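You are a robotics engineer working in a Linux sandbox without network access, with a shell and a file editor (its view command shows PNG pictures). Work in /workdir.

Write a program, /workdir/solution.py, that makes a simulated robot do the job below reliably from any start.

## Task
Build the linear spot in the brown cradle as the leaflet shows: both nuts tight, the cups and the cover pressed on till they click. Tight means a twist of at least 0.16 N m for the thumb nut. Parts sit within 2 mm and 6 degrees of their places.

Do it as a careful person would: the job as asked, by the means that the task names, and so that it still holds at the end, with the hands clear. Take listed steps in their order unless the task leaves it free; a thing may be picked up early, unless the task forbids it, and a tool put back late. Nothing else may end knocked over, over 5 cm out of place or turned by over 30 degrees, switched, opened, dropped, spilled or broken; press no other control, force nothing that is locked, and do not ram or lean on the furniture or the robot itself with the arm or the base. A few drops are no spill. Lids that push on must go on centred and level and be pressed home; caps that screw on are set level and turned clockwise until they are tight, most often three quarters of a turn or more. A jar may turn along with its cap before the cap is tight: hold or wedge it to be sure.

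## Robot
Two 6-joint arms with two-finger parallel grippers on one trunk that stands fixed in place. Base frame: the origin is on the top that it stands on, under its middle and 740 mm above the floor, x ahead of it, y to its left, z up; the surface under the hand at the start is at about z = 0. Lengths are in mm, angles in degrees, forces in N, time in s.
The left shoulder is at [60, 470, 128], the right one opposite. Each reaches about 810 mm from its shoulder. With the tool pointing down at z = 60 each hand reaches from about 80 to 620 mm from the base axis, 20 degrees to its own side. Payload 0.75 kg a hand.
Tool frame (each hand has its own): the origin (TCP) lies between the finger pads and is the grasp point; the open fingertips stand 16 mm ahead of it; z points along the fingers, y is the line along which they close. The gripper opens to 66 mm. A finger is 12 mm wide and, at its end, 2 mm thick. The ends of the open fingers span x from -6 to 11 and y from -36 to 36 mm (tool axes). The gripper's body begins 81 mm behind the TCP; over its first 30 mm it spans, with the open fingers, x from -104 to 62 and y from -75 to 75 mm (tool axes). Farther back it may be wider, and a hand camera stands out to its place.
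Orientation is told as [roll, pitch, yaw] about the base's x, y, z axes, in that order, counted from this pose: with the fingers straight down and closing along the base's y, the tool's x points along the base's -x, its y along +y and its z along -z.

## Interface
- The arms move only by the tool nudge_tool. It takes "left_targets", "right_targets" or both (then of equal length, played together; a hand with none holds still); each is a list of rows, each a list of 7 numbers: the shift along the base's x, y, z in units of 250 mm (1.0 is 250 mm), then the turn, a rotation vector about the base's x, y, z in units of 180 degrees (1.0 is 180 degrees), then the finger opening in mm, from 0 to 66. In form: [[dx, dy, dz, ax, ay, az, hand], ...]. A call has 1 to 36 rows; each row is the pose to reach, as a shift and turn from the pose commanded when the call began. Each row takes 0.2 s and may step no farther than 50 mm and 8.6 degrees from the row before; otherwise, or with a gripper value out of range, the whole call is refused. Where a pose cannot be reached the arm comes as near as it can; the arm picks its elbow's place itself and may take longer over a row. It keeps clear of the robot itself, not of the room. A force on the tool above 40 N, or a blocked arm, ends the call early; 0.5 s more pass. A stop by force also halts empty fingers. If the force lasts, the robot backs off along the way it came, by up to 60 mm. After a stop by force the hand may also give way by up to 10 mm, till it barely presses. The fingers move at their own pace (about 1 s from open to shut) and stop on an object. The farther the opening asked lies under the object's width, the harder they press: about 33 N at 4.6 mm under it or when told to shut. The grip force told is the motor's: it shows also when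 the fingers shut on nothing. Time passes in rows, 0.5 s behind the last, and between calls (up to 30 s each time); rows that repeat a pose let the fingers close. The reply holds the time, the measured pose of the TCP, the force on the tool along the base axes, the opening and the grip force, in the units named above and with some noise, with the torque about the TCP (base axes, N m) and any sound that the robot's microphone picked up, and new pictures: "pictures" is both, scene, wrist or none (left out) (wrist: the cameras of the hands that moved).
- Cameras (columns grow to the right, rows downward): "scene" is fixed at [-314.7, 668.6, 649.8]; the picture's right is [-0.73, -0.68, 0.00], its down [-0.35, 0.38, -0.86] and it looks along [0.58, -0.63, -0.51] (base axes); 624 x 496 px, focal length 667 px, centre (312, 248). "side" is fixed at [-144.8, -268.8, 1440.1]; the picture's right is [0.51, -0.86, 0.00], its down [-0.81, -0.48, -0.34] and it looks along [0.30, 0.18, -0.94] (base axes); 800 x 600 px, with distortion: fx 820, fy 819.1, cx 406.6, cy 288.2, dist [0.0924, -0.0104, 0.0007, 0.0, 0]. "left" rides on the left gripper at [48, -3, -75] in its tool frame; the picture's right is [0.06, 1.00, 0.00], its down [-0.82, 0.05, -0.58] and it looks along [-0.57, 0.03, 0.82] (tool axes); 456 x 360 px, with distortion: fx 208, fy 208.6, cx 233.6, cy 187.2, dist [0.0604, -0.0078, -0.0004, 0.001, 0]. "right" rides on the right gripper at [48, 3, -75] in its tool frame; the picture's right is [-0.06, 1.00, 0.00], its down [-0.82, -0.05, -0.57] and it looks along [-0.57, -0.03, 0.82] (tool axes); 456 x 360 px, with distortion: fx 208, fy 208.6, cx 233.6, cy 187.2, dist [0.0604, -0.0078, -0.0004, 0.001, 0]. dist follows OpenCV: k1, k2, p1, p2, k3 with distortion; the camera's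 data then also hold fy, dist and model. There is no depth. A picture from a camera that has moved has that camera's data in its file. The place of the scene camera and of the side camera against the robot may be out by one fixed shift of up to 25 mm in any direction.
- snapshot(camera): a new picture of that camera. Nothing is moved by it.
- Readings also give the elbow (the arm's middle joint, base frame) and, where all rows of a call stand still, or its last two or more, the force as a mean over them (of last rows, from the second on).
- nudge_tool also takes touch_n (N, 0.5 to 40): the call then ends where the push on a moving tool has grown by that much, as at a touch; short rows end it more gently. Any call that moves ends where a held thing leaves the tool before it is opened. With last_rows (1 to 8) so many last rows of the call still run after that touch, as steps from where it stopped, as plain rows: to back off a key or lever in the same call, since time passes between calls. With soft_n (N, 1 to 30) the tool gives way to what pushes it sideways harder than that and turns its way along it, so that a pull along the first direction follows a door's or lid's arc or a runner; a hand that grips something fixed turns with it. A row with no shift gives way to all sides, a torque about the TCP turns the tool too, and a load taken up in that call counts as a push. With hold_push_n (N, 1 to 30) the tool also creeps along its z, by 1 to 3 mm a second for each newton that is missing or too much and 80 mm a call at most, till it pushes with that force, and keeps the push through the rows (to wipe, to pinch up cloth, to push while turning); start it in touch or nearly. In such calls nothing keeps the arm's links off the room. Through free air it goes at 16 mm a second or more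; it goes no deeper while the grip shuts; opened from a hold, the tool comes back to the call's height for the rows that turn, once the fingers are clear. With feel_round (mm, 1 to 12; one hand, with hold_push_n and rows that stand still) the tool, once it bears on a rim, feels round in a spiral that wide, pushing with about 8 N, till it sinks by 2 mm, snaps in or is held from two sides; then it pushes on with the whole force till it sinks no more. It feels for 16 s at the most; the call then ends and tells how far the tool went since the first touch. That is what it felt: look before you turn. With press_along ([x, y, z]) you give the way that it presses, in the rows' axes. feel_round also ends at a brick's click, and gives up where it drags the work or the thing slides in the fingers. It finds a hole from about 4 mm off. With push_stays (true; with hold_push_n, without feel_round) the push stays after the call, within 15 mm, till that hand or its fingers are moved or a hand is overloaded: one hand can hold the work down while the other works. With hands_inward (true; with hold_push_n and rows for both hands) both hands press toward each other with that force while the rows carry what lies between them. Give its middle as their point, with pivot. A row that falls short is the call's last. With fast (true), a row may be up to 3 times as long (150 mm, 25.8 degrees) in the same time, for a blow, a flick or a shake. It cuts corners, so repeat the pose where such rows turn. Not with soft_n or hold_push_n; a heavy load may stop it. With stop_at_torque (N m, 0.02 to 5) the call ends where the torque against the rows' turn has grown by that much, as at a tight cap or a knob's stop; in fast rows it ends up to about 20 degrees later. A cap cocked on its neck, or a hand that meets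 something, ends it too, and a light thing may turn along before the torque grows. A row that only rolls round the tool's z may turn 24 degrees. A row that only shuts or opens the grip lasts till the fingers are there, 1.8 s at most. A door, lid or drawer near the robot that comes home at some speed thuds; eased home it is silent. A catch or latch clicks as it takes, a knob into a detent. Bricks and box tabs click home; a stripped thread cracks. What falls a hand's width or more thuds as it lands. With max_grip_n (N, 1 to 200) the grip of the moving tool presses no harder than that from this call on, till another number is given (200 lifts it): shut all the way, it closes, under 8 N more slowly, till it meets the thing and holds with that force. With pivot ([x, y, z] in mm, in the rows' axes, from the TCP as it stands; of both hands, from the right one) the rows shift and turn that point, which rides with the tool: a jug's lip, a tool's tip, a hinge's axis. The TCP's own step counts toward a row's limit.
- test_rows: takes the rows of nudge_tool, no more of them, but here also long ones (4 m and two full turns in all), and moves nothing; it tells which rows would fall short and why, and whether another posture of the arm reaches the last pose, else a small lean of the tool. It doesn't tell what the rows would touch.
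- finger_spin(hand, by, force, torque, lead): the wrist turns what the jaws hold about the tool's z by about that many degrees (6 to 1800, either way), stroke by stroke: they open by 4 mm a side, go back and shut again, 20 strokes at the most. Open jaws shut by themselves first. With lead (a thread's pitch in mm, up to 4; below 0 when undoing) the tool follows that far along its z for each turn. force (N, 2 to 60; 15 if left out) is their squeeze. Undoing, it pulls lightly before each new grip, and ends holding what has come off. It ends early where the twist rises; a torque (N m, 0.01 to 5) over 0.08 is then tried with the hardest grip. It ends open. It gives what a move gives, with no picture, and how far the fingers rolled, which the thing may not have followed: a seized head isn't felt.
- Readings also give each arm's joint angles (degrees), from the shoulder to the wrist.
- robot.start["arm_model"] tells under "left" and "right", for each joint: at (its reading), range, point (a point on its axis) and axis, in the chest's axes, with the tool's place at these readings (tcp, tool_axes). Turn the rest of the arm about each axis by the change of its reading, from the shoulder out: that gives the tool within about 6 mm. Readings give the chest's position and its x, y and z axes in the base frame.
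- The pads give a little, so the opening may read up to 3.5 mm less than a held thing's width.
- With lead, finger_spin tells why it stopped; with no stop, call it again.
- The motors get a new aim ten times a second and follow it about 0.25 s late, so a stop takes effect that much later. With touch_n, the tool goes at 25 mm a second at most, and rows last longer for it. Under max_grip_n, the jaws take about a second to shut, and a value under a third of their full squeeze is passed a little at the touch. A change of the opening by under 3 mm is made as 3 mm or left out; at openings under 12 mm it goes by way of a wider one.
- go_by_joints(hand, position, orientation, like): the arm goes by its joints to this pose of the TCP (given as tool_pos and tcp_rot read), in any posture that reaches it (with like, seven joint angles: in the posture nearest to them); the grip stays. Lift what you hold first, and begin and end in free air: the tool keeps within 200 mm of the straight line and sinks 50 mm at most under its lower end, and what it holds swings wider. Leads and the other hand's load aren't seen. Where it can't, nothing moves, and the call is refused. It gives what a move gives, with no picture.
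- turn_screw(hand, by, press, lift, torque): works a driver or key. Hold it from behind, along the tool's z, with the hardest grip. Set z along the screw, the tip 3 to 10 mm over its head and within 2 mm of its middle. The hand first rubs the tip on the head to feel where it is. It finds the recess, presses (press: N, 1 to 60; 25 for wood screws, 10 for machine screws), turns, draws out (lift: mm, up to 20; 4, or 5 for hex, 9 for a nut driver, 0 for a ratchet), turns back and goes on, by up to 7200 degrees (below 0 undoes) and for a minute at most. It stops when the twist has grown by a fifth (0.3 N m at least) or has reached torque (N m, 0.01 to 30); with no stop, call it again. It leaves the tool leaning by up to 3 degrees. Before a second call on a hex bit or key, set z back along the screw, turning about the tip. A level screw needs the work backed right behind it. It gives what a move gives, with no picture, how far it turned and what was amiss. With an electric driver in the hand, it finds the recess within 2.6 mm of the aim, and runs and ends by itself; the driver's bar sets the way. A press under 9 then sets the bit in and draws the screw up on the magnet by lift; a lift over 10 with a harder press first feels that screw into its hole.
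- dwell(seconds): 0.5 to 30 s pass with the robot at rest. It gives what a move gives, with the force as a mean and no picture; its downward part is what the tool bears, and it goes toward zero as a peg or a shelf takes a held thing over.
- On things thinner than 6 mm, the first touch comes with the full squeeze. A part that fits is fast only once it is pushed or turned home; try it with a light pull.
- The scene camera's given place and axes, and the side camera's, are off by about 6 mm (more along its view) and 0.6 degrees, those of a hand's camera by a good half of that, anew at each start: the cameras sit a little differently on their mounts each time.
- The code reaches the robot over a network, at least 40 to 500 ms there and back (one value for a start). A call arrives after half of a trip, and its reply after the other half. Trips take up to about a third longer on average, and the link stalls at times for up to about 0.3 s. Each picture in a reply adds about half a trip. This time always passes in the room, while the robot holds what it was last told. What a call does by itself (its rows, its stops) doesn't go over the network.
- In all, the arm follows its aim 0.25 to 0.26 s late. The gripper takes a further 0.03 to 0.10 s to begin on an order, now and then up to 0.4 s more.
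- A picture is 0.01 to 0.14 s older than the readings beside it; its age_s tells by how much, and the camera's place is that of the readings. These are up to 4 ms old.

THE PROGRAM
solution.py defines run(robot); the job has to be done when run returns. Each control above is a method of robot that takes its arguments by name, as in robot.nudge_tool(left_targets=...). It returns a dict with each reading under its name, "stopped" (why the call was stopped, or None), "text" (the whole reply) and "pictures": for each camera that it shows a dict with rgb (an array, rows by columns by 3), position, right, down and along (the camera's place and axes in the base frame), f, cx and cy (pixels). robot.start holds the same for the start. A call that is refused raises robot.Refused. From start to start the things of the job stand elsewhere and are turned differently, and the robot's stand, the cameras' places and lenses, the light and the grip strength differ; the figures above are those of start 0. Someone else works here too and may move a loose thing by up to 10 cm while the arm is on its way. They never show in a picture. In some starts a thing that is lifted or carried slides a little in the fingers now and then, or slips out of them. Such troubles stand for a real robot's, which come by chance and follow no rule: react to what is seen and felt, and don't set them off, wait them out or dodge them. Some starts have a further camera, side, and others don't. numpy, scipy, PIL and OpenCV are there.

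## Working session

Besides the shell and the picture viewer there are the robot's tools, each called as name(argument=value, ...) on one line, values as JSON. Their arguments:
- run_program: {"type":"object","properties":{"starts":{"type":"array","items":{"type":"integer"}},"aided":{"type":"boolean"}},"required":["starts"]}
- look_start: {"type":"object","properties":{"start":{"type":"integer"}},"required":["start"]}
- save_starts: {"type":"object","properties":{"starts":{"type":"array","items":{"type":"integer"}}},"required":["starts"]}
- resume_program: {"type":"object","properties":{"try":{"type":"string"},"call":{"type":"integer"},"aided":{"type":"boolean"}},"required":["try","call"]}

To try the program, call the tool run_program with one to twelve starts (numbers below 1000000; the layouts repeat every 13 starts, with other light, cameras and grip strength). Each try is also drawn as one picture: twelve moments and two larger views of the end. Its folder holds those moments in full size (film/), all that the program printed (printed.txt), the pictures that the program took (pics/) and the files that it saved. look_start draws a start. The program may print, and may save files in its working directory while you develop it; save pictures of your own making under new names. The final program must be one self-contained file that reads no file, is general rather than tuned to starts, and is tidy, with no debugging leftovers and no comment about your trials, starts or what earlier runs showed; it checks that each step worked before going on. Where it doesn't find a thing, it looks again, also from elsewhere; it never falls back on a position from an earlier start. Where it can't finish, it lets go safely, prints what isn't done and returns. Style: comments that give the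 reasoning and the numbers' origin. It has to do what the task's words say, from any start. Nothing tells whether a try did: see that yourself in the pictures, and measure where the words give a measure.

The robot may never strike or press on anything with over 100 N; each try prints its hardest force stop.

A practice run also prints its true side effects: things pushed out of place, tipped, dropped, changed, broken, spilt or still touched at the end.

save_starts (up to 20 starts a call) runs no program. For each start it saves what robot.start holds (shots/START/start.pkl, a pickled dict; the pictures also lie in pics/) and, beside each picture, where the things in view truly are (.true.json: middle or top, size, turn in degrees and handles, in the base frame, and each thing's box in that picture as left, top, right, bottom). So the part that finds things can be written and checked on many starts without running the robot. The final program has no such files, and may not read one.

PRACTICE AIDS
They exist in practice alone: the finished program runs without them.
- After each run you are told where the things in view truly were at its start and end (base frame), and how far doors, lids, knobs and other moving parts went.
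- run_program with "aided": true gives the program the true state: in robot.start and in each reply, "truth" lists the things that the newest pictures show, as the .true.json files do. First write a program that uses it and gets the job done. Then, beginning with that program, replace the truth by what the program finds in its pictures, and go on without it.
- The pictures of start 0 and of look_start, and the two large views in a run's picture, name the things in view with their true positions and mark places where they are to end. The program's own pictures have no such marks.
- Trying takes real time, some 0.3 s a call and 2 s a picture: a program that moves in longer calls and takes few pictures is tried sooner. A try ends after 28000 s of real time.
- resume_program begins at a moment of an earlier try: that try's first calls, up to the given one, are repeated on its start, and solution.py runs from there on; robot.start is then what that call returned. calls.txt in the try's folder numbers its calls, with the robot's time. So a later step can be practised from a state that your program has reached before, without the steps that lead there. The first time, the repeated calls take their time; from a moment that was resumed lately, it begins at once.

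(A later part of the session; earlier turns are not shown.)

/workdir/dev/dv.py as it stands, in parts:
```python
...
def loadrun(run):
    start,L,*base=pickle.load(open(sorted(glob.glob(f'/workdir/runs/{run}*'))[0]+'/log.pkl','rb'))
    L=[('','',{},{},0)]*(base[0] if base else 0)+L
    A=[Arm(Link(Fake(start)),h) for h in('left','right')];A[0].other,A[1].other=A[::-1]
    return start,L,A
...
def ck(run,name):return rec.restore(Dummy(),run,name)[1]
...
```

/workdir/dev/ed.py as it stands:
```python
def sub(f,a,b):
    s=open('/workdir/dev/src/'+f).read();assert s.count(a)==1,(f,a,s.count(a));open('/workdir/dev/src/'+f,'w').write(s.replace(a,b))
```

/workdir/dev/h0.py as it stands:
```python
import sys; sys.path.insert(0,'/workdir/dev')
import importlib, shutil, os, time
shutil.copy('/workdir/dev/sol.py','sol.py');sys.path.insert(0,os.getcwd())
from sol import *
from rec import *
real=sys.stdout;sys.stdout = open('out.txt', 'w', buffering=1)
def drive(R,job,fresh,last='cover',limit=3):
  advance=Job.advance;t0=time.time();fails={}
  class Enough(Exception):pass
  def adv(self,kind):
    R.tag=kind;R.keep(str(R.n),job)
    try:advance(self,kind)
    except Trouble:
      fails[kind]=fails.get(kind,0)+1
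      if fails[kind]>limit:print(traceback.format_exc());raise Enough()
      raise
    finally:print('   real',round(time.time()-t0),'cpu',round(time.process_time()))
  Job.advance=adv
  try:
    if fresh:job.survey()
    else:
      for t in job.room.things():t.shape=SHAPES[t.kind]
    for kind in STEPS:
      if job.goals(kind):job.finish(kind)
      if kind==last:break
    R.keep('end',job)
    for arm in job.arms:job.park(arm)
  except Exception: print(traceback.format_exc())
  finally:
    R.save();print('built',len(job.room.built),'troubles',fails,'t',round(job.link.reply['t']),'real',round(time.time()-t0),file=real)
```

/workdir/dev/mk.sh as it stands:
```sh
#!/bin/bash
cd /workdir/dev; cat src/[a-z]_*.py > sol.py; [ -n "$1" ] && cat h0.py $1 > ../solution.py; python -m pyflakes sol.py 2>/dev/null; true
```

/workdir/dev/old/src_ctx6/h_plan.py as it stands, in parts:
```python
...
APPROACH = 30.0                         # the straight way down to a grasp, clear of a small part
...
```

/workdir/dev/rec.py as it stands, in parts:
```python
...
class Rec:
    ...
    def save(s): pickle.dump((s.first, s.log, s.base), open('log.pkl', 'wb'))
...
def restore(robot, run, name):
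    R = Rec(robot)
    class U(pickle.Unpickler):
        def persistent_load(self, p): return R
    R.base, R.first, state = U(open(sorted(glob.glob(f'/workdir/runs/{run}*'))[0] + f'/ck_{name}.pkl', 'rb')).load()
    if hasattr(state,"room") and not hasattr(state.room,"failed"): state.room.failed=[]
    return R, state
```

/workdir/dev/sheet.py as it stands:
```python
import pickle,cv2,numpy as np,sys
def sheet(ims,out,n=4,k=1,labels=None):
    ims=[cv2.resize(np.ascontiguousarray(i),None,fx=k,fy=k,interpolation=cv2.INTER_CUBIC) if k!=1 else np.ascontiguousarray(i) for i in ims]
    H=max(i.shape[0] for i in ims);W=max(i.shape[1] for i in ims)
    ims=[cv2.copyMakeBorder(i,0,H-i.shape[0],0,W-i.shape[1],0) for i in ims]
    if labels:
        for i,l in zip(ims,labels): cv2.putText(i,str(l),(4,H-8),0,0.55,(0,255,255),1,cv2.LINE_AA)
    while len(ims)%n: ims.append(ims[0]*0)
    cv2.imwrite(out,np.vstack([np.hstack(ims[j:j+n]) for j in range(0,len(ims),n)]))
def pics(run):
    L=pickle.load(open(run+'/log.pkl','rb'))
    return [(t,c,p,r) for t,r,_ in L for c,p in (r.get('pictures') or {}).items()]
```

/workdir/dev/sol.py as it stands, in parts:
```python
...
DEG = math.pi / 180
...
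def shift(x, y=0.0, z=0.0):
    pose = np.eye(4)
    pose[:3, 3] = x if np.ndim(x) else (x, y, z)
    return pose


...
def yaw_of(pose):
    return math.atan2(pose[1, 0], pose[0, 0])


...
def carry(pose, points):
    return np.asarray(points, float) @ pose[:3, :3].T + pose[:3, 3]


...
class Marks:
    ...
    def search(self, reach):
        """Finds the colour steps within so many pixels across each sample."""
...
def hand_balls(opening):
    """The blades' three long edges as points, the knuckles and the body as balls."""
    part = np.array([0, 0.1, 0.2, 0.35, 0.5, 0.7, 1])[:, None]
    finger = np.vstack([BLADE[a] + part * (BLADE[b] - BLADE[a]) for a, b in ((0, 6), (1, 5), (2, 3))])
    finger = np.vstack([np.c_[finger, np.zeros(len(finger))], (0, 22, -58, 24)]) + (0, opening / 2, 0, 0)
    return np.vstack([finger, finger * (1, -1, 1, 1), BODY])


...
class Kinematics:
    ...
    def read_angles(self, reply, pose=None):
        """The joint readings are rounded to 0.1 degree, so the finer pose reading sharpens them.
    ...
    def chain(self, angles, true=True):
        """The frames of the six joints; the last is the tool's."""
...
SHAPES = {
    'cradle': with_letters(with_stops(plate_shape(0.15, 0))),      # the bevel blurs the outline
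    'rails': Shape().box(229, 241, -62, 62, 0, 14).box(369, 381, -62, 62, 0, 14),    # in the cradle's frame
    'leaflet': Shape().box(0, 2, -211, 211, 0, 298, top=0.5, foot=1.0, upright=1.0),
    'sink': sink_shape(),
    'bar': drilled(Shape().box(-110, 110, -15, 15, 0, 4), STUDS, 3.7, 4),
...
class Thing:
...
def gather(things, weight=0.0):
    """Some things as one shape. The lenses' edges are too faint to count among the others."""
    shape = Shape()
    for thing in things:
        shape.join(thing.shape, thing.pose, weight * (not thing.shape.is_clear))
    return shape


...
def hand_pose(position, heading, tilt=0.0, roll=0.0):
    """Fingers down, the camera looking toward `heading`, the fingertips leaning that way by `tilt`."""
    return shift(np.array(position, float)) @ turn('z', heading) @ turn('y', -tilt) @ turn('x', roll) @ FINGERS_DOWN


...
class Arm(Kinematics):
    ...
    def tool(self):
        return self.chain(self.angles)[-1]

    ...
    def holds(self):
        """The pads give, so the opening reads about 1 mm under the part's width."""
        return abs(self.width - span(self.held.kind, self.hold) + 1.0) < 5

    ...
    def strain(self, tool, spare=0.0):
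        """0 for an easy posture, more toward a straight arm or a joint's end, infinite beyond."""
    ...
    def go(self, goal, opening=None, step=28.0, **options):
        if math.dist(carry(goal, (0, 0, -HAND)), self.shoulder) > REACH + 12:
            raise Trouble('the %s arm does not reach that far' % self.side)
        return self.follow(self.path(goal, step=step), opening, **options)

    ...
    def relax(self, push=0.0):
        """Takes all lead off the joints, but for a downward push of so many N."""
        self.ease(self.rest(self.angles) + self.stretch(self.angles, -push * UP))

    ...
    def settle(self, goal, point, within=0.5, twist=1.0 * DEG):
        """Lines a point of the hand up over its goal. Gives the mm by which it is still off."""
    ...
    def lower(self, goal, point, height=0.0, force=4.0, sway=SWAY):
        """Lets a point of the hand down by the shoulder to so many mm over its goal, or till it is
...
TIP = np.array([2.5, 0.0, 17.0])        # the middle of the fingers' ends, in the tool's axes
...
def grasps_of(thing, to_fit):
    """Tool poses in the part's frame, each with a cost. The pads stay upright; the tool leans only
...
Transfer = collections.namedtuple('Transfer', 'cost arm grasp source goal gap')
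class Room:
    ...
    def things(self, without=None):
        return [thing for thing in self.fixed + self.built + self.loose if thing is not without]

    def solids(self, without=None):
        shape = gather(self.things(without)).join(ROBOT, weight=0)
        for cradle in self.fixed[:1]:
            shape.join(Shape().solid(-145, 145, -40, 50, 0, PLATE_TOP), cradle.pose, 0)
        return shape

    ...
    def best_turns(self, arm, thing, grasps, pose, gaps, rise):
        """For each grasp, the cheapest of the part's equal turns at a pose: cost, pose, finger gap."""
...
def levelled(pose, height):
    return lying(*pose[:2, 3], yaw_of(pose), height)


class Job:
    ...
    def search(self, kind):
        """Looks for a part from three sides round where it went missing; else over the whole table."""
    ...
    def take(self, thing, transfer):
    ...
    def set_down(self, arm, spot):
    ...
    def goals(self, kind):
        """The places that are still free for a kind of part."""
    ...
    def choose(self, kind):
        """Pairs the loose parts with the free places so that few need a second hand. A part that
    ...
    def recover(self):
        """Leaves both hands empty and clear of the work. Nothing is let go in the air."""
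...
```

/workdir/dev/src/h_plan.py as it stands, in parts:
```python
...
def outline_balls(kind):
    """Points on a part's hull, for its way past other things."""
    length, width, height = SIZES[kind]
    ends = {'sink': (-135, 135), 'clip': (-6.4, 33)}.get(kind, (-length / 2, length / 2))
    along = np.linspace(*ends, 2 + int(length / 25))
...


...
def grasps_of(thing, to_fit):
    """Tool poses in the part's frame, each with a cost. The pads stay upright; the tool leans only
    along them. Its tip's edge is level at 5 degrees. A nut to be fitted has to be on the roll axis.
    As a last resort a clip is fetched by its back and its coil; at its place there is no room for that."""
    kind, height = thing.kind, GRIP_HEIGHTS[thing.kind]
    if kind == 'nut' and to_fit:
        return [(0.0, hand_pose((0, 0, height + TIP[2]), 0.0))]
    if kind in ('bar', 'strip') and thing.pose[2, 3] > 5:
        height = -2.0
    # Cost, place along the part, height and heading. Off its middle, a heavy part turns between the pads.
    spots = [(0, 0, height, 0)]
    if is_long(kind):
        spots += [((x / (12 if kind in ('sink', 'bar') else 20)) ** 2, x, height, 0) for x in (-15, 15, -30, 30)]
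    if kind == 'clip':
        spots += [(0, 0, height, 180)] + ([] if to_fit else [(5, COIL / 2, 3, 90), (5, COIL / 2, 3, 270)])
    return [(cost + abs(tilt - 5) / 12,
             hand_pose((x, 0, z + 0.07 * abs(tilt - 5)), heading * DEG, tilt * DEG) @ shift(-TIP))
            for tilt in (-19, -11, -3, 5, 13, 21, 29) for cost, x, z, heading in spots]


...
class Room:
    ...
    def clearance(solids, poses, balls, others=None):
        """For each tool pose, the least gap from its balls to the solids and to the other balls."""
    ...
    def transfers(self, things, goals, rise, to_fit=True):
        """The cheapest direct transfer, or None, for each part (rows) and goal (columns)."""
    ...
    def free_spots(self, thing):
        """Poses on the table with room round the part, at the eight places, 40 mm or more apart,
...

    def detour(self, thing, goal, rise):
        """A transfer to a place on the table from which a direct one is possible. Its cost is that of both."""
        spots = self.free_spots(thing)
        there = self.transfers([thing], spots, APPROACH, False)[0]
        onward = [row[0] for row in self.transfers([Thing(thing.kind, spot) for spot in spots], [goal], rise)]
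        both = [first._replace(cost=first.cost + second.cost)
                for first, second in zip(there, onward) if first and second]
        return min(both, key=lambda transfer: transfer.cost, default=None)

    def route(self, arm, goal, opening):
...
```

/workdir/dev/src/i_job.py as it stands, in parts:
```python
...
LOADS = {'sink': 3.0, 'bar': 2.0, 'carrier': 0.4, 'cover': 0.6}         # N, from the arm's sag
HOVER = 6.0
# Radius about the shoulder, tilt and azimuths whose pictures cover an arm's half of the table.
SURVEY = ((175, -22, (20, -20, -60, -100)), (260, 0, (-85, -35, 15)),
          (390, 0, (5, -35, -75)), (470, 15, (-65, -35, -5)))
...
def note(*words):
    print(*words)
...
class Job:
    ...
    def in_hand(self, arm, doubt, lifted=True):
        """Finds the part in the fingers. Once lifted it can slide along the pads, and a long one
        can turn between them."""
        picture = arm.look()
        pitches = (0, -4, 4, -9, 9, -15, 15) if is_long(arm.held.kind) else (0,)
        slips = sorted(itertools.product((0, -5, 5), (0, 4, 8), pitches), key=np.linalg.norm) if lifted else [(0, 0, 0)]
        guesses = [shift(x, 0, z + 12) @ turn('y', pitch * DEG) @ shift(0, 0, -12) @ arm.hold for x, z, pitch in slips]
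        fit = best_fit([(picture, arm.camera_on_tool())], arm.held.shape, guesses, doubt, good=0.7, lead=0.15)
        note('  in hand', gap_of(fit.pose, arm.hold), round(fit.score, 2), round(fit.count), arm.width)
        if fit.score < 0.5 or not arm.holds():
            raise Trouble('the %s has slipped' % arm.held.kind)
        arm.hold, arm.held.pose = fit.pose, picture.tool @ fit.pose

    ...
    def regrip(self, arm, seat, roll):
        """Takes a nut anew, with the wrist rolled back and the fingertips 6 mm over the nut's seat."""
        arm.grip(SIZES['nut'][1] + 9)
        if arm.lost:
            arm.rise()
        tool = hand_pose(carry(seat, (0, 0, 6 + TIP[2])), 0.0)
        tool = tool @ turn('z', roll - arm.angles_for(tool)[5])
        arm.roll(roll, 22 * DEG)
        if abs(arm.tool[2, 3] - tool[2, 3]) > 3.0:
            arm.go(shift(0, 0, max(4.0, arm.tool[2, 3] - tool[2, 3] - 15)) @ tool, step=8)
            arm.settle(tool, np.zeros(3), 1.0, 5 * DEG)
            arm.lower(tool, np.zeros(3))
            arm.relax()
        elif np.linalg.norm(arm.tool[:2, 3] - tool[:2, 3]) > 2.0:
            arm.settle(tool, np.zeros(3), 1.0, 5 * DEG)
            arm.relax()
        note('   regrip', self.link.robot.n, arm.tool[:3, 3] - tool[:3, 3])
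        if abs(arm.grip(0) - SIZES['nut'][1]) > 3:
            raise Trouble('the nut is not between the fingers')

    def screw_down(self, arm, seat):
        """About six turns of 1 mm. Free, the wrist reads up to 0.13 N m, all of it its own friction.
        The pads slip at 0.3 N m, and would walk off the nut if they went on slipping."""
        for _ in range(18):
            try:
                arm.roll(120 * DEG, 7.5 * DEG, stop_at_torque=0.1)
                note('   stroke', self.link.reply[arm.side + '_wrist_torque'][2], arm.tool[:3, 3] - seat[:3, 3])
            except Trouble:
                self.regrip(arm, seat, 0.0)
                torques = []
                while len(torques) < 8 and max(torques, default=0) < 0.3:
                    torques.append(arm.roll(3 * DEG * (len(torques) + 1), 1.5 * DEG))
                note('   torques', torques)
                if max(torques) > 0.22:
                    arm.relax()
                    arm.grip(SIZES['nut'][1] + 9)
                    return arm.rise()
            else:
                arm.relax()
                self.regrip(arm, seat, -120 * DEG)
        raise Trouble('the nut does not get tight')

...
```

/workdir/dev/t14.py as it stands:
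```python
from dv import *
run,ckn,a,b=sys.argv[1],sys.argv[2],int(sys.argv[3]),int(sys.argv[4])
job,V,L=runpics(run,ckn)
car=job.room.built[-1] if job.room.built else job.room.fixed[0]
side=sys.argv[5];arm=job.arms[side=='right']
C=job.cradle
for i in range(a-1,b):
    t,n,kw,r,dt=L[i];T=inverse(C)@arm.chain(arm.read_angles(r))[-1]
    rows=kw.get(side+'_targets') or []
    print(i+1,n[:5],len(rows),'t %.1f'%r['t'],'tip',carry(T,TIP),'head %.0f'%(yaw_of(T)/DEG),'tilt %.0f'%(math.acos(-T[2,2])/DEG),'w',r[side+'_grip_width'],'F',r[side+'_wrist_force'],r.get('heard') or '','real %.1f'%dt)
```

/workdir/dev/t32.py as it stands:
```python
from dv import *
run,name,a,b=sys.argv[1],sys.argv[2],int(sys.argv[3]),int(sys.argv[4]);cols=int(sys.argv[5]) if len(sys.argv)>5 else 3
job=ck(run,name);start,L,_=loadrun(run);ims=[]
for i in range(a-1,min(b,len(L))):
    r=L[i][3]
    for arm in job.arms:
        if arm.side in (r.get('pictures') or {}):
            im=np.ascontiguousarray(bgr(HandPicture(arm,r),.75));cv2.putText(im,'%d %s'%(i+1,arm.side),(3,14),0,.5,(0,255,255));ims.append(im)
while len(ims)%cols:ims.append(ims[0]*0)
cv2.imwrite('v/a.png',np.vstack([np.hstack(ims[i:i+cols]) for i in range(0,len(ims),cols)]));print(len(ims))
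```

```bash
cd /workdir/dev; cat > /tmp/e.py <<'E'
from ed import sub
sub('h_plan.py','''    if kind in ('bar', 'strip') and thing.pose[2, 3] > 5:
        height = -2.0
''','''    if kind in ('bar', 'strip') and thing.pose[2, 3] > 5:
        height = -2.0
    # On the bare table the strip offers 1.6 mm, which only the whole edge of the tip holds well.
    lean_cost = (lambda lean: 3 + (lean / 5) ** 2) if height == 0 else (lambda lean: lean / 12)
''')
sub('h_plan.py','''    return [(cost + abs(tilt - 5) / 12,
''','''    return [(cost + lean_cost(abs(tilt - 5)),
''')
sub('h_plan.py','''    def detour(self, thing, goal, rise):
        """A transfer to a place on the table from which a direct one is possible. Its cost is that of both."""
        spots = self.free_spots(thing)
        there = self.transfers([thing], spots, APPROACH, False)[0]
        onward = [row[0] for row in self.transfers([Thing(thing.kind, spot) for spot in spots], [goal], rise)]
        both = [first._replace(cost=first.cost + second.cost)
                for first, second in zip(there, onward) if first and second]
        return min(both, key=lambda transfer: transfer.cost, default=None)
''','''    def rail_spots(self, thing):
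        """Free poses across both rails, where the fingers reach below a thin part."""
        rails = self.fixed[2]
        spots = [rails.pose @ shift(305, y, 14) for y in (-35, 0, 35)]
        others = gather([other for other in self.loose if other is not thing])
        return [spot for spot, gap in zip(spots, self.clearance(others, spots, outline_balls(thing.kind))) if gap > 15]

    def detour(self, thing, goal, rise):
        """A transfer to a place from which a direct one is possible. Its cost is that of both."""
        both = []
        for spots in filter(None, (self.free_spots(thing), thing.kind == 'strip' and self.rail_spots(thing))):
            there = self.transfers([thing], spots, APPROACH, False)[0]
            onward = [row[0] for row in self.transfers([Thing(thing.kind, spot) for spot in spots], [goal], rise)]
            both += [first._replace(cost=first.cost + second.cost)
                     for first, second in zip(there, onward) if first and second]
        return min(both, key=lambda transfer: transfer.cost, default=None)
''')
sub('i_job.py','''        if abs(arm.tool[2, 3] - tool[2, 3]) > 3.0:
            arm.go(shift(0, 0, max(4.0, arm.tool[2, 3] - tool[2, 3] - 15)) @ tool, step=8)
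            arm.settle(tool, np.zeros(3), 1.0, 5 * DEG)
            arm.lower(tool, np.zeros(3))
            arm.relax()
        elif np.linalg.norm(arm.tool[:2, 3] - tool[:2, 3]) > 2.0:
            arm.settle(tool, np.zeros(3), 1.0, 5 * DEG)
            arm.relax()
''','''        x, y, z = (arm.tool - tool)[:3, 3]
        if abs(z) > 3.0:
            arm.go(shift(0, 0, max(4.0, z - 15)) @ tool, step=8)
        if abs(z) > 3.0 or math.hypot(x, y) > 2.0:
            arm.settle(tool, np.zeros(3), 1.0, 5 * DEG)
            arm.lower(tool, np.zeros(3))
            arm.relax()
''')
sub('i_job.py','''    def screw_down(self, arm, seat):
        """About six turns of 1 mm. Free, the wrist reads up to 0.13 N m, all of it its own friction.
        The pads slip at 0.3 N m, and would walk off the nut if they went on slipping."""
''','''    def tighten(self, arm, seat):
        """Turns on in steps of 3 degrees, and gives the highest torque. The pads slip at a reading of
        0.25 to 0.35 N m and would then walk off the nut, so it is taken anew instead."""
        best = 0.0
        for roll in np.array([0, -30, 20, -50]) * DEG:
            self.regrip(arm, seat, roll)
            torques = []
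            while len(torques) < 8 and max(torques, default=0) < 0.3:
                torques.append(arm.roll(roll + 3 * DEG * (len(torques) + 1), 1.5 * DEG))
            note('   torques', torques)
            arm.relax()
            best = max(best, *torques)
            if not TIGHT < best < 0.28:
                break
        return best

    def screw_down(self, arm, seat):
        """About six turns of 1 mm, in strokes of 240 degrees."""
''')
sub('i_job.py','''                self.regrip(arm, seat, 0.0)
                torques = []
                while len(torques) < 8 and max(torques, default=0) < 0.3:
                    torques.append(arm.roll(3 * DEG * (len(torques) + 1), 1.5 * DEG))
                note('   torques', torques)
                if max(torques) > 0.22:
                    arm.relax()
''','''                if self.tighten(arm, seat) > TIGHT:
''')
sub('i_job.py','''HOVER = 6.0
''','''HOVER = 6.0
TIGHT = 0.16 + 0.065                # N m: the task's figure, and the wrist's friction as a free nut shows it
''')
sub('i_job.py','if fit.score < 0.5 or not arm.holds():','if fit.score < 0.4 or not arm.holds():')
E
python /tmp/e.py; cat > y2.py <<'E'
def run(robot):
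  R,job=restore(robot,'046_start54','199'); drive(R,job,False,'strip')
E
./mk.sh y2.py; python t10.py
```

```text
0 16 9 sinkL1 barL7 stripL5 carrierL2 nutL3 nut~L3 nutR3 lensL4 lensR4 lensR4 lensL7 cupR0 cupR0 cupR0 cupR1 clipR0 clip~R0 clipL0
1 16 8 sinkL0 barL6 stripL4 carrierL2 nutL3 nut~L3 nutR3 lensL4 lensR5 lensR8 cupL0 cupR1 cupR2 cupR2 cupR3 clipR1 clip~R0 clipL0
2 16 7 sinkL4 barL9 stripL5 carrierR1 nutR3 nutL5 lensR4 lensR4 lensR4 lensR6 cupR0 cupR0 cupR0 cupR1 clipR3 clip~R0 clipL0
3 16 4 sinkL1 barL6 stripL4 carrierL1 nutL3 nutR4 lensL4 lensR6 lensR7 lensR7 cupR1 cupR1 cupR2 cupR4 clipR3 clipL4
4 16 7 sinkL3 barL8 stripL7 carrierL4 nutR4 nutL5 lensR4 lensR4 cupR0 cupR0 cupR0 cupR1 cupL1 clipR6 clip~R0 clipL0 coverR0
5 16 8 sinkL3 barL9 stripL7 carrierL4 nutR3 nut~R5 nutL5 lensR4 lensR4 lensR4 lensL6 lensR7 cupR0 cupR1 cupR1 clipR0 clip~R0 clipL0
6 16 4 sinkL3 barL9 stripL7 carrierL3 nutR3 nutL5 lensR4 lensR4 lensR4 cupR0 cupR0 cupR0 cupR1 cupR1 clipR2 clipL10
7 16 7 sinkL0 barL6 stripL2 carrierL1 nutR4 nutL5 lensL4 lensL4 lensL5 lensR5 lensR6 cupL0 cupR1 cupL2 clipR0 clip~R0 clipL0
8 16 10 sinkL0 barL6 stripL4 carrierL1 nutL3 nutR4 lensL4 lensL5 lensR6 lensR12 cupL0 cupR1 cupR2 cupR2 clipR0 clip~R0 clipL0
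9 16 7 sinkL5 barL6 stripL5 carrierL1 nutL3 nutR4 lensR6 lensR7 lensR7 lensL9 cupL0 cupR1 cupR1 cupR2 clipR0 clip~L7 clipL0
10 16 4 sinkL0 barL6 stripL2 carrierL2 nutL3 nutR4 lensR5 lensL6 lensR7 lensR9 cupL0 cupR1 cupR1 cupL2 clipL0 clipR2
11 16 9 sinkL2 barL7 stripL5 carrierL2 nutL3 nut~L4 nutR3 lensR4 lensR4 lensR6 cupL0 cupR0 cupR0 cupR0 cupR1 clipR3 clip~R6 clipL0
12 16 12 sinkL10 barL6 stripL4 carrierL1 nutL3 nutR4 lensL4 lensL4 lensL5 cupR1 cupL1 cupR1 cupR2 cupL3 clipR0 clip~R0 clipL0Traceback (most recent call last):
  File "/tmp/e.py", line 1, in <module>
    from ed import sub
ModuleNotFoundError: No module named 'ed'
```

```bash
cd /workdir/dev; PYTHONPATH=. python /tmp/e.py; ./mk.sh y2.py; cat > t35.py <<'E'
from dv import *
import time
job=ck('046_start54','199');t0=time.process_time()
for t in job.room.things():t.shape=SHAPES[t.kind]
thing,tr,direct=job.choose('strip');print(direct,tr.cost,tr.arm.side,tr.goal[:3,3],math.acos(-tr.grasp[2,2])/DEG,tr.gap,tr.grasp[:3,3],time.process_time()-t0)
print([(t.kind,t.pose[:3,3].round()) for t in job.room.things()])
E
python t35.py
```

```text
True 22.776555452386372 left [378.76 -62.41  44.  ] 12.999999999999996 3.5 [-31.39   0.    17.69] 5.156209213
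[('cradle', array([379., -62.,   0.])), ('leaflet', array([575.,  31.,   5.])), ('rails', array([379., -62.,   0.])), ('sink', array([379., -62.,  10.])), ('bar', array([380., -63.,  40.])), ('strip', array([528., 172.,   1.])), ('cover', array([ 470., -325.,    0.])), ('carrier', array([257.,  -2.,  -0.])), ('nut', array([109.,  20.,   1.])), ('nut', array([ 360., -233.,    0.])), ('clip', array([ 367., -564.,   -1.])), ('clip', array([ 636., -276.,    0.])), ('cup', array([ 347., -317.,    0.])), ('cup', array([ 317., -494.,    0.])), ('cup', array([ 222., -152.,   -0.])), ('cup', array([ 487., -509.,   -0.])), ('cup', array([ 241., -386.,    0.])), ('lens', array([466., -96.,  -0.])), ('lens', array([479.,  16.,   0.])), ('lens', array([ 380., -419.,   -0.])), ('lens', array([ 236., -338.,   -0.])), ('lens', array([ 189., -365.,   -0.]))]
```

```bash
cd /workdir/dev; cat >> t35.py <<'E'
goal=job.goals('strip')[0]
d=job.room.detour(thing,goal,38);print(d and (d.cost,d.arm.side,d.goal[:3,3],math.acos(-d.grasp[2,2])/DEG,d.gap,d.grasp[:3,3]))
print(yaw_of(thing.pose)/DEG)
arm=job.arms[0];G=grasps_of(thing,False)
for (c,g),(pc,src,gap) in zip(G,job.room.best_turns(arm,thing,G,thing.pose,(9,6,3.5),30)):
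    if pc<1e3:
        tool=src@g;b=hand_balls(30+2*gap);S=job.room.solids(thing)
        print(round(c,1),g[:3,3].round(),round(math.acos(-g[2,2])/DEG),round(pc,1),gap,'strain',round(arm.strain(tool),1),job.room.clearance(S,[tool],b[b[:,3]==0]),job.room.clearance(S,[tool],b[b[:,3]>0]))
E
python t35.py | tail -n +3; python t32.py 046_start54 199 199 212 3
```

```text
(16.968411291439402, 'left', array([160.,   0.,   0.]), 4.999999999999992, 3.5, array([ 1.01,  0.  , 17.15]))
88.34746327578658
26.0 [ 8.  0. 17.] 19 7.7 3.5 strain 0.3 [21.07] [8.36]
26.6 [-7.  0. 17.] 19 7.5 3.5 strain 0.4 [21.7] [8.96]
26.6 [23.  0. 17.] 19 8.1 3.5 strain 0.3 [20.45] [7.76]
28.3 [-22.   0.  17.] 19 7.3 3.5 strain 0.5 [22.34] [9.57]
28.3 [38.  0. 17.] 19 8.5 3.5 strain 0.3 [19.78] [7.16]
13.2 [ 6.  0. 17.] 11 7.3 3.5 strain 0.6 [20.68] [9.92]
13.8 [-9.  0. 17.] 11 7.3 3.5 strain 1.0 [21.33] [10.53]
13.8 [21.  0. 17.] 11 7.3 3.5 strain 0.5 [20.03] [9.32]
15.5 [-24.   0.  17.] 11 7.6 3.5 strain 1.5 [21.99] [11.13]
15.5 [36.  0. 17.] 11 7.6 3.5 strain 0.4 [19.4] [8.72]
5.6 [ 3.  0. 17.] 3 7.9 3.5 strain 1.6 [20.27] [10.84]
6.1 [-12.   0.  17.] 3 7.9 3.5 strain 1.4 [18.99] [10.75]
6.1 [18.  0. 17.] 3 7.6 3.5 strain 1.1 [19.6] [10.23]
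7.8 [-27.   0.  17.] 3 7.5 3.5 strain 0.8 [18.33] [10.15]
7.8 [33.  0. 17.] 3 7.5 3.5 strain 0.7 [18.94] [9.63]
3.0 [ 1.  0. 17.] 5 7.1 3.5 strain 0.8 [19.11] [10.75]
3.6 [-14.   0.  17.] 5 7.0 3.5 strain 0.4 [18.42] [10.15]
3.6 [16.  0. 17.] 5 7.5 3.5 strain 1.4 [19.81] [11.35]
5.2 [-29.   0.  17.] 5 6.9 3.5 strain 0.1 [17.73] [9.54]
5.2 [31.  0. 17.] 5 8.2 3.5 strain 2.2 [20.51] [11.95]
5.6 [-1.  0. 18.] 13 6.6 3.5 strain 0.1 [18.88] [9.99]
6.1 [-16.   0.  18.] 13 6.8 3.5 strain 0.0 [18.17] [9.39]
6.1 [14.  0. 18.] 13 6.6 3.5 strain 0.3 [19.58] [10.59]
7.8 [-31.   0.  18.] 13 7.1 3.5 strain 0.0 [17.48] [8.78]
7.8 [29.  0. 18.] 13 6.8 3.5 strain 0.8 [20.3] [11.19]
13.2 [-4.  0. 18.] 21 7.2 3.5 strain 0.0 [18.44] [8.57]
13.8 [-19.   0.  18.] 21 7.6 3.5 strain 0.0 [17.84] [7.97]
13.8 [11.  0. 18.] 21 6.9 3.5 strain 0.0 [19.04] [9.17]
15.5 [-34.   0.  18.] 21 8.1 3.5 strain 0.0 [17.22] [7.36]
15.5 [26.  0. 18.] 21 6.7 3.5 strain 0.1 [19.64] [9.77]
26.0 [-6.  0. 18.] 29 8.7 3.5 strain 0.0 [17.51] [6.52]
26.6 [ 9.  0. 18.] 29 8.2 3.5 strain 0.0 [18.11] [7.13]
28.3 [24.  0. 18.] 29 7.8 3.5 strain 0.0 [18.72] [7.73]
3
```

View /workdir/dev/v/a.png

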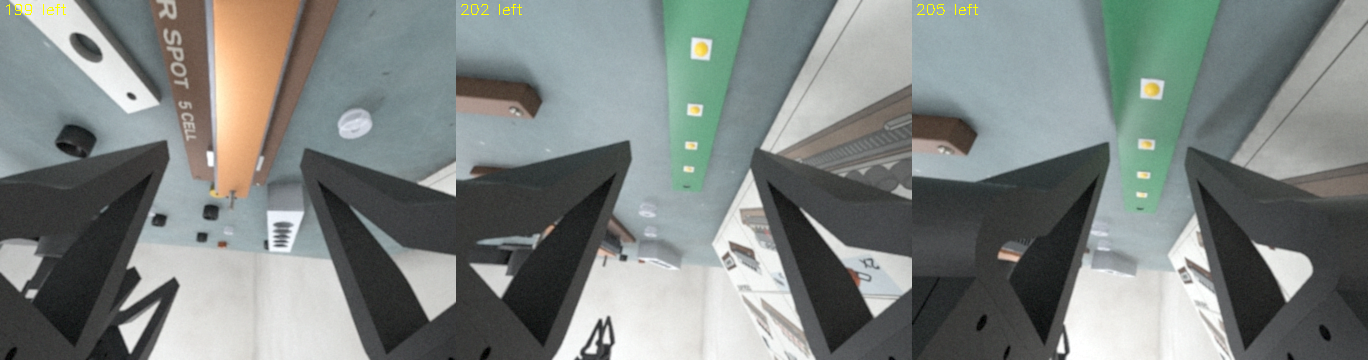

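```bash
cd /workdir/dev; python t14.py 046_start54 199 205 214 left; python t14.py 046_start54 199 250 259 left; cat y3.py | head -50; cat > y2.py <<'E'
def run(robot):
  R,job=restore(robot,'046_start54','199')
  for t in job.room.things():t.shape=SHAPES[t.kind]
  try:
    arm=job.arms[0]
    for tilt,x in ((5,0),(13,-15),(13,-30),(-3,15),(5,-15),(21,-15),(13,0),(5,0),(13,-30),(5,15)):
      if not any(t.kind=='strip' for t in job.room.loose):job.search('strip')
      thing=[t for t in job.room.loose if t.kind=='strip'][0]
      g=hand_pose((x,0,.07*abs(tilt-5)),0,tilt*DEG)@shift(-TIP)
      (c,src,gap),=job.room.best_turns(arm,thing,[(0,g)],thing.pose,(9,6,3.5),30)
      print('TRY',R.n,tilt,x,c,gap,thing.pose[:3,3])
      if src is None:continue
      try:
        job.take(thing,Transfer(0,arm,g,src,src,gap))
        print('HELD',tilt,x,arm.width)
        job.set_down(arm,levelled(src,0))
      except Trouble as e:
        print('TROUBLE',R.n,e);job.recover()
  except Exception: print(traceback.format_exc())
  finally:R.save()
E
./mk.sh y2.py
```

```text
205 nudge 1 t 487.1 tip [ 233.6  -149.77    8.43] head -0 tilt 29 w 37.4 F [3.1, -2.2, -0.6]  real 0.8
206 nudge 13 t 490.5 tip [ 234.3  -148.66    7.69] head -0 tilt 29 w 37.4 F [-3.1, 0.7, 0.8]  real 2.0
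207 nudge 13 t 493.8 tip [ 234.61 -148.34    4.08] head 0 tilt 29 w 37.6 F [-5.4, 2.9, 0.5]  real 1.9
208 nudge 13 t 497.1 tip [ 233.87 -149.75    3.95] head 0 tilt 29 w 37.4 F [-2.8, 1.0, 2.7]  real 2.4
209 nudge 13 t 500.4 tip [ 233.96 -149.66    3.91] head -0 tilt 29 w 37.6 F [-3.9, 0.5, 4.7]  real 2.0
210 nudge 3 t 501.6 tip [ 234.3  -149.19    3.96] head -0 tilt 29 w 37.6 F [0.4, -1.5, 0.0]  real 0.8
211 nudge 3 t 502.9 tip [ 234.43 -149.16    3.83] head -0 tilt 29 w 37.6 F [-2.9, 0.0, 6.0]  real 0.9
212 nudge 1 t 503.9 tip [ 235.58 -150.27    3.55] head -1 tilt 28 w 28.6 F [4.2, -1.2, 6.8]  real 1.3
213 nudge 3 t 505.0 tip [ 235.67 -151.07    5.36] head -1 tilt 28 w 0.0 F [-1.2, 0.5, 0.2]  real 1.4
214 nudge 1 t 505.8 tip [ 235.67 -151.59    5.37] head -1 tilt 28 w 7.9 F [2.3, -1.0, -0.1]  real 0.4
250 nudge 13 t 590.5 tip [ 231.76 -134.71    7.38] head -1 tilt 29 w 47.7 F [-1.5, 0.2, 0.0]  real 1.8
251 nudge 13 t 593.8 tip [ 231.99 -134.46    4.18] head -1 tilt 29 w 47.7 F [0.0, 1.2, 1.6]  real 1.9
252 nudge 13 t 597.0 tip [ 231.68 -135.02    4.06] head -1 tilt 29 w 47.7 F [0.0, 0.8, 3.8]  real 1.9
253 nudge 13 t 600.3 tip [ 231.73 -135.      4.12] head -1 tilt 29 w 47.9 F [-2.3, 0.5, 3.8]  real 2.0
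254 nudge 3 t 601.5 tip [ 231.89 -134.04    4.22] head -1 tilt 29 w 47.9 F [-0.3, -0.1, 0.5]  real 0.9
255 nudge 3 t 602.9 tip [ 231.87 -133.59    4.17] head -2 tilt 29 w 47.5 F [-0.2, -1.3, 7.8]  real 0.8
256 nudge 1 t 604.1 tip [ 234.08 -136.77    3.47] head -2 tilt 28 w 28.6 F [2.8, -1.9, 6.1]  real 1.5
257 nudge 3 t 605.3 tip [ 234.07 -136.69    3.46] head -2 tilt 28 w 28.6 F [-0.3, 0.3, 0.4]  real 2.4
258 nudge 1 t 606.2 tip [ 234.07 -136.69    3.56] head -2 tilt 28 w 28.6 F [-0.8, 1.7, 1.8]  real 1.8
259 nudge 7 t 606.8 tip [ 234.52 -136.97    5.72] head -2 tilt 28 w 0.0 F [-1.8, 0.7, -0.3]  real 0.6
def run(robot):
  job=Job(robot);res=[]
  for arm in job.arms:arm.reset(job.parking(arm))
  def test(arm,tool):
    aim=arm.chain(arm.angles_for(tool,False),False)[-1]
    rows=[[*difference(shift(0,0,z)@aim,arm.aim)/np.repeat((250,math.pi),3),30] for z in (150,0)]
    r=robot.test_rows(**{arm.side+'_targets':np.array(rows).tolist()})
    return {k:v for k,v in r.items() if k not in robot.start and k not in('text','stopped')},r['text']
  arm=job.arms[1]
  for rad in (130,145,160,175,190,210):
    for tilt in (-19,-3,13):
      for head in (0,45,90,180):
        az=40*DEG;tool=hand_pose((*(arm.shoulder[:2]+rad*np.array([math.cos(az),math.sin(az)])),24),az+head*DEG,tilt*DEG)
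        if arm.strain(tool,2)==math.inf:continue
        d,t=test(arm,tool);print('base',rad,tilt,head,t[:300].replace('\n',' | '))
  for x,y in((86,-21),(109,21),(100,-60),(130,0)):
    for tilt in (-3,13,29):
      for head in (-90,-45,0,45,90):
        az=math.atan2(y+470,x-60);tool=hand_pose((x,y,22),az+head*DEG,tilt*DEG)
        if arm.strain(tool,2)==math.inf:continue
        d,t=test(arm,tool);print('mast',x,y,tilt,head,Room.clearance(ROBOT,[tool],hand_balls(30)).round(),t[:300].replace('\n',' | '))
```

resume_program(try="046_start54", call=199)

```text
start 54: the program ran to its end; ended at 1041 s after 298 calls; force stops 0; side effects: none; picture: runs/047_start54/film.png
truly, at the start (base frame, mm): heat sink middle [194.0, 326.0, 27.0], turned 81.0 degrees; copper bar middle [355.0, 270.0, 16.0], turned -86.0 degrees; led strip middle [529.0, 175.0, 1.0], turned -92.0 degrees; lens carrier middle [258.0, 0.0, 4.0], turned -65.0 degrees; spring clip middle [378.0, -574.0, 8.0], turned -58.0 degrees; spring clip middle [634.0, -286.0, 8.0], turned -109.0 degrees; cell lens middle [239.0, -336.0, 8.0], turned 153.0 degrees; cell lens middle [468.0, -94.0, 8.0], turned 17.0 degrees; cell lens middle [191.0, -363.0, 8.0], turned 123.0 degrees; thumb nut middle [109.0, 21.0, 7.0], turned -9.0 degrees; thumb nut middle [362.0, -231.0, 7.0], turned -157.0 degrees; glare cup middle [321.0, -492.0, 10.0], turned 60.0 degrees; glare cup middle [224.0, -151.0, 10.0], turned -17.0 degrees; glare cup middle [349.0, -315.0, 10.0], turned 75.0 degrees; glare cup middle [244.0, -384.0, 10.0], turned 9.0 degrees; glare cup middle [490.0, -506.0, 10.0], turned -15.0 degrees
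truly, at the end (base frame, mm): heat sink middle [380.0, -61.0, 37.0], turned -90.0 degrees; copper bar middle [381.0, -61.0, 42.0], turned -90.0 degrees; led strip middle [519.0, 173.0, 1.0], turned -90.0 degrees; lens carrier middle [258.0, 0.0, 4.0], turned -65.0 degrees; spring clip middle [378.0, -574.0, 8.0], turned -58.0 degrees; spring clip middle [634.0, -286.0, 8.0], turned -109.0 degrees; cell lens middle [239.0, -336.0, 8.0], turned 153.0 degrees; cell lens middle [468.0, -94.0, 8.0], turned 17.0 degrees; cell lens middle [191.0, -363.0, 8.0], turned 123.0 degrees; cell lens middle [480.0, 18.0, 8.0], turned 24.0 degrees; cell lens middle [384.0, -417.0, 8.0], turned 13.0 degrees; thumb nut middle [109.0, 21.0, 7.0], turned -9.0 degrees; thumb nut middle [362.0, -231.0, 7.0], turned -157.0 degrees; glare cup middle [321.0, -492.0, 10.0], turned 60.0 degrees; glare cup middle [224.0, -151.0, 10.0], turned -17.0 degrees; glare cup middle [349.0, -315.0, 10.0], turned 75.0 degrees
```

```bash
cd /workdir; grep -v "^  #\|refit\|lowered" runs/047_start54/out.txt | cut -c1-150
```

```text
TRY 199 5 0 7.145094352463306 3.5 [528.37 171.76   0.92]
  at grasp [-0.37  0.37 -0.05  0.17  0.45 -0.02]
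TROUBLE 215 the fingers did not close on the strip
  found [(0.92, array([519.33, 172.49,   1.14]))] near [528.58 171.68   0.  ]
TRY 223 13 -15 2.636758207134149 6 [519.33 172.49   1.14]
  at grasp [ 0.18  1.14 -0.58  0.04  0.55 -0.1 ]
STOP 240  stopped in row 1 (left hand): the held thing left the tool; the commanded pose is now the measured one
TROUBLE 240 stopped in row 1 (left hand): the held thing left the tool; the commanded pose is now the measured one
  found [(0.84, array([517.15, 172.8 ,   1.16]))] near [519.48 172.69   0.  ]
TRY 249 13 -30 1.6964887117481573 9 [517.15 172.8    1.16]
  at grasp [-0.92  0.09 -0.64  0.22  0.55  0.08]
  in hand [-0.22  0.8  -0.38 -0.21 -0.02 -0.42] 0.72 48 28.6
  in hand [ 0.    0.03 -0.17  0.05 -0.13 -0.08] 0.83 48 28.6
HELD 13 -30 28.6
  in hand [-0.04  0.01 -0.01  0.16  0.09 -0.04] 0.79 48 28.6
TRY 279 -3 15 1.569495841738275 9 [517.45 172.86   0.  ]
  at grasp [ 0.33 -1.22  0.92 -0.17  0.06  0.01]
  in hand [ 0.11 -1.07  0.05 -0.1  -0.01 -0.2 ] 0.7 48 29.0
  in hand [-0.21 -0.15  0.15  0.01  0.37  0.16] 0.68 48 29.0
HELD -3 15 29.0
  in hand [-0.24 -0.04  0.51 -0.18  0.17 -0.08] 0.79 47 29.0
TRY 314 5 -15 1.083573249838035 9 [518.14 172.57   0.  ]
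  at grasp [-0.06  0.86 -0.13  0.13  0.27 -0.1 ]
  in hand [-0.14  1.26 -0.09 -0.21 -0.09  0.03] 0.66 46 29.0
  in hand [-0.14  0.17  0.1  -0.13 -0.2  -0.21] 0.72 46 29.0
HELD 5 -15 29.0
  in hand [-0.06 -0.02  0.08 -0.2  -0.04 -0.05] 0.77 46 29.0
TRY 346 21 -15 1.4732609422098129 9 [517.49 172.99   0.  ]
  at grasp [-0.52  1.18 -0.95  0.13  0.22  0.09]
  in hand [ 0.04  1.57  0.13 -0.16 -0.04 -0.36] 0.68 46 29.0
  in hand [-0.06  0.06  0.19 -0.07  0.07 -0.06] 0.75 46 29.0
HELD 21 -15 29.0
  in hand [-0.07 -0.04  0.11 -0.33  0.04 -0.05] 0.77 46 29.0
TRY 376 13 0 1.3234729062774269 9 [518.77 171.77   0.  ]
  at grasp [-0.84  0.92 -0.66  0.29  0.45  0.14]
  in hand [-0.14  2.14 -0.07 -0.25 -0.19 -0.04] 0.75 42 28.8
  in hand [-0.17  0.14  0.03 -0.1  -0.05  0.03] 0.77 42 28.8
HELD 13 0 28.8
  in hand [-0.05  0.04  0.06 -0.13 -0.23 -0.07] 0.76 42 28.8
TRY 407 5 0 1.2391973864192882 9 [518.37 171.51   0.  ]
  at grasp [-0.06 -0.29 -0.32  0.45  0.54 -0.01]
  in hand [ 0.14  0.91  0.12 -0.23 -0.19  0.06] 0.76 42 29.0
  in hand [ 0.04  0.13  0.03 -0.14 -0.18 -0.15] 0.76 42 29.0
HELD 5 0 29.0
  in hand [ 0.04  0.04 -0.05 -0.17 -0.36 -0.11] 0.81 42 29.0
TRY 436 13 -30 1.659493330756299 9 [519.31 170.83   0.  ]
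  at grasp [-0.44  1.08 -0.93  0.24  0.29 -0.14]
  in hand [-0.04  2.33 -0.05 -0.17 -0.05 -0.63] 0.6 49 29.0
  in hand [-0.11 -0.02  0.07 -0.13 -0.07 -0.12] 0.75 49 29.0
HELD 13 -30 29.0
  in hand [ 0.   -0.02  0.01 -0.44  0.01 -0.05] 0.8 49 29.0
TRY 466 5 15 1.684542239890273 9 [518.77 170.58   0.  ]
  at grasp [ 0.04  0.66 -0.08 -0.06  0.67 -0.08]
  in hand [-0.1   0.3  -0.1  -0.18  0.02  0.24] 0.81 40 29.0
  in hand [-0.17  0.13 -0.02 -0.11 -0.19 -0.14] 0.87 39 29.0
HELD 5 15 29.0
  in hand [-0.15 -0.02  0.12 -0.26 -0.13 -0.02] 0.88 39 29.0
```

```bash
cd /workdir/dev; cat > t36.py <<'E'
from dv import *
for run,ckrun,ckn in (('046_start54','046_start54','199'),('047_start54','046_start54','199'),('044_start41','044_start41','197'),('040_start28','040_start28','200')):
  job=ck(ckrun,ckn);start,L,_=loadrun(run);arm=job.arms[0]
  for i in range(int(ckn),len(L)):
    t,n,kw,r,dt=L[i];rows=kw.get('left_targets')
    if rows and rows[-1][6]==0 and L[i-1][2].get('left_targets') and L[i-1][2]['left_targets'][-1][6]>0:
        T=arm.chain(arm.read_angles(L[i-1][3]))[-1];T2=arm.chain(arm.read_angles(r))[-1]
        if T[2,3]>30:continue
        print(run,i+1,'tilt %.0f'%(math.acos(-T[2,2])/DEG),'roll %.2f'%(math.asin(T[2,1])/DEG),'roll2 %.2f'%(math.asin(T2[2,1])/DEG),'tip',carry(T,TIP),carry(T2,TIP)-carry(T,TIP),'w',L[i-1][3]['left_grip_width'],r['left_grip_width'],[L[j][3]['left_grip_width'] for j in range(i+1,min(i+5,len(L)))])
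E
python t36.py
```

```text
046_start54 212 tilt 29 roll -2.43 roll2 -2.14 tip [528.75 171.58   3.83] [ 1.12  1.14 -0.28] w 37.6 28.6 [0.0, 7.9, 7.9, 7.9]
046_start54 228 tilt 22 roll -2.70 roll2 -2.37 tip [524.48 171.5    3.06] [ 1.33  0.84 -0.07] w 37.3 28.6 [0.0, 7.9, 7.9, 7.9]
046_start54 256 tilt 29 roll -2.46 roll2 -1.78 tip [513.18 169.09   4.17] [ 3.19  2.2  -0.7 ] w 47.5 28.6 [28.6, 28.6, 0.0]
047_start54 215 tilt 5 roll -2.57 roll2 -2.15 tip [528.89 171.44   0.9 ] [4.   2.96 1.09] w 37.4 0.0 [8.3, 7.9, 66.1, 66.1]
047_start54 238 tilt 13 roll -2.17 roll2 -2.00 tip [520.86 188.14   2.03] [ 1.14  0.86 -0.44] w 41.4 28.6 [21.2, 0.0, 7.9, 7.9]
047_start54 264 tilt 13 roll -2.03 roll2 -1.93 tip [517.08 201.98   2.09] [ 0.99  1.2  -0.41] w 47.5 28.6 [28.6, 28.6, 28.6, 28.6]
047_start54 299 tilt 3 roll 0.16 roll2 0.03 tip [518.36 188.26  -0.16] [0.41 0.3  0.  ] w 47.3 29.0 [29.0, 29.0, 29.0, 29.0]
047_start54 330 tilt 5 roll -0.21 roll2 -0.01 tip [519.7  186.82   0.24] [ 0.57  0.58 -0.02] w 47.7 29.0 [29.0, 29.0, 29.0, 29.0]
047_start54 359 tilt 21 roll -0.16 roll2 -0.05 tip [518.61 187.73   2.21] [ 0.9   1.18 -0.05] w 47.7 29.0 [29.0, 29.0, 29.0, 29.0]
047_start54 391 tilt 13 roll -0.29 roll2 -0.08 tip [519.17 171.26   1.39] [ 1.65  1.1  -0.33] w 47.7 28.8 [28.8, 28.8, 28.8, 28.8]
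047_start54 420 tilt 5 roll -0.51 roll2 -0.25 tip [517.29 172.05   0.35] [ 1.37  0.66 -0.1 ] w 47.9 29.0 [29.0, 29.0, 29.0, 29.0]
047_start54 450 tilt 13 roll -0.32 roll2 -0.07 tip [519.68 201.12   1.39] [ 1.73  1.23 -0.28] w 47.7 29.0 [29.0, 29.0, 29.0, 29.0]
047_start54 481 tilt 4 roll 0.02 roll2 -0.03 tip [517.97 156.98   0.2 ] [-0.22  0.44 -0.09] w 47.5 29.0 [29.0, 29.0, 29.0, 29.0]
044_start41 214 tilt 30 roll -2.74 roll2 -2.55 tip [529.15 170.85   5.14] [ 1.18 -0.13  0.71] w 37.0 0.0 [7.9, 7.9, 65.3, 65.3]
044_start41 236 tilt 29 roll -1.89 roll2 -1.51 tip [517.25 171.     4.37] [ 2.24 -0.28  1.36] w 41.6 0.0 [7.9, 7.9, 66.0, 66.0]
044_start41 258 tilt 29 roll -0.86 roll2 -0.80 tip [509.33 186.35   4.02] [ 0.39 -0.1   0.1 ] w 47.9 28.7 [28.7, 28.7, 28.7, 28.7]
044_start41 455 tilt 0 roll 0.42 roll2 0.41 tip [105.93  22.07   2.17] [ 0.09 -0.08  0.  ] w 39.6 21.4 [21.4, 21.4, 21.4, 21.4]
044_start41 727 tilt 21 roll 1.39 roll2 1.67 tip [478.77  16.18   9.5 ] [0.94 0.58 0.17] w 38.9 19.1 [19.1, 19.1, 19.1, 19.1]
044_start41 1109 tilt 5 roll 0.60 roll2 0.55 tip [144.17   0.53   4.86] [-0.19 -0.04  0.11] w 39.6 21.4 [21.4, 21.4, 21.4, 21.4]
040_start28 216 tilt 21 roll -3.09 roll2 -3.27 tip [528.46 186.38   3.19] [-0.15  0.9   1.07] w 37.0 0.0 [8.1, 8.1, 65.6, 65.6]
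040_start28 254 tilt 28 roll -2.49 roll2 -2.40 tip [515.42 173.23   3.91] [0.97 0.14 1.03] w 47.5 0.0 [8.1, 8.1, 65.9, 65.9]
040_start28 276 tilt 29 roll -2.30 roll2 -2.24 tip [503.22 170.96   4.06] [0.88 0.85 1.32] w 48.1 0.0 []
```

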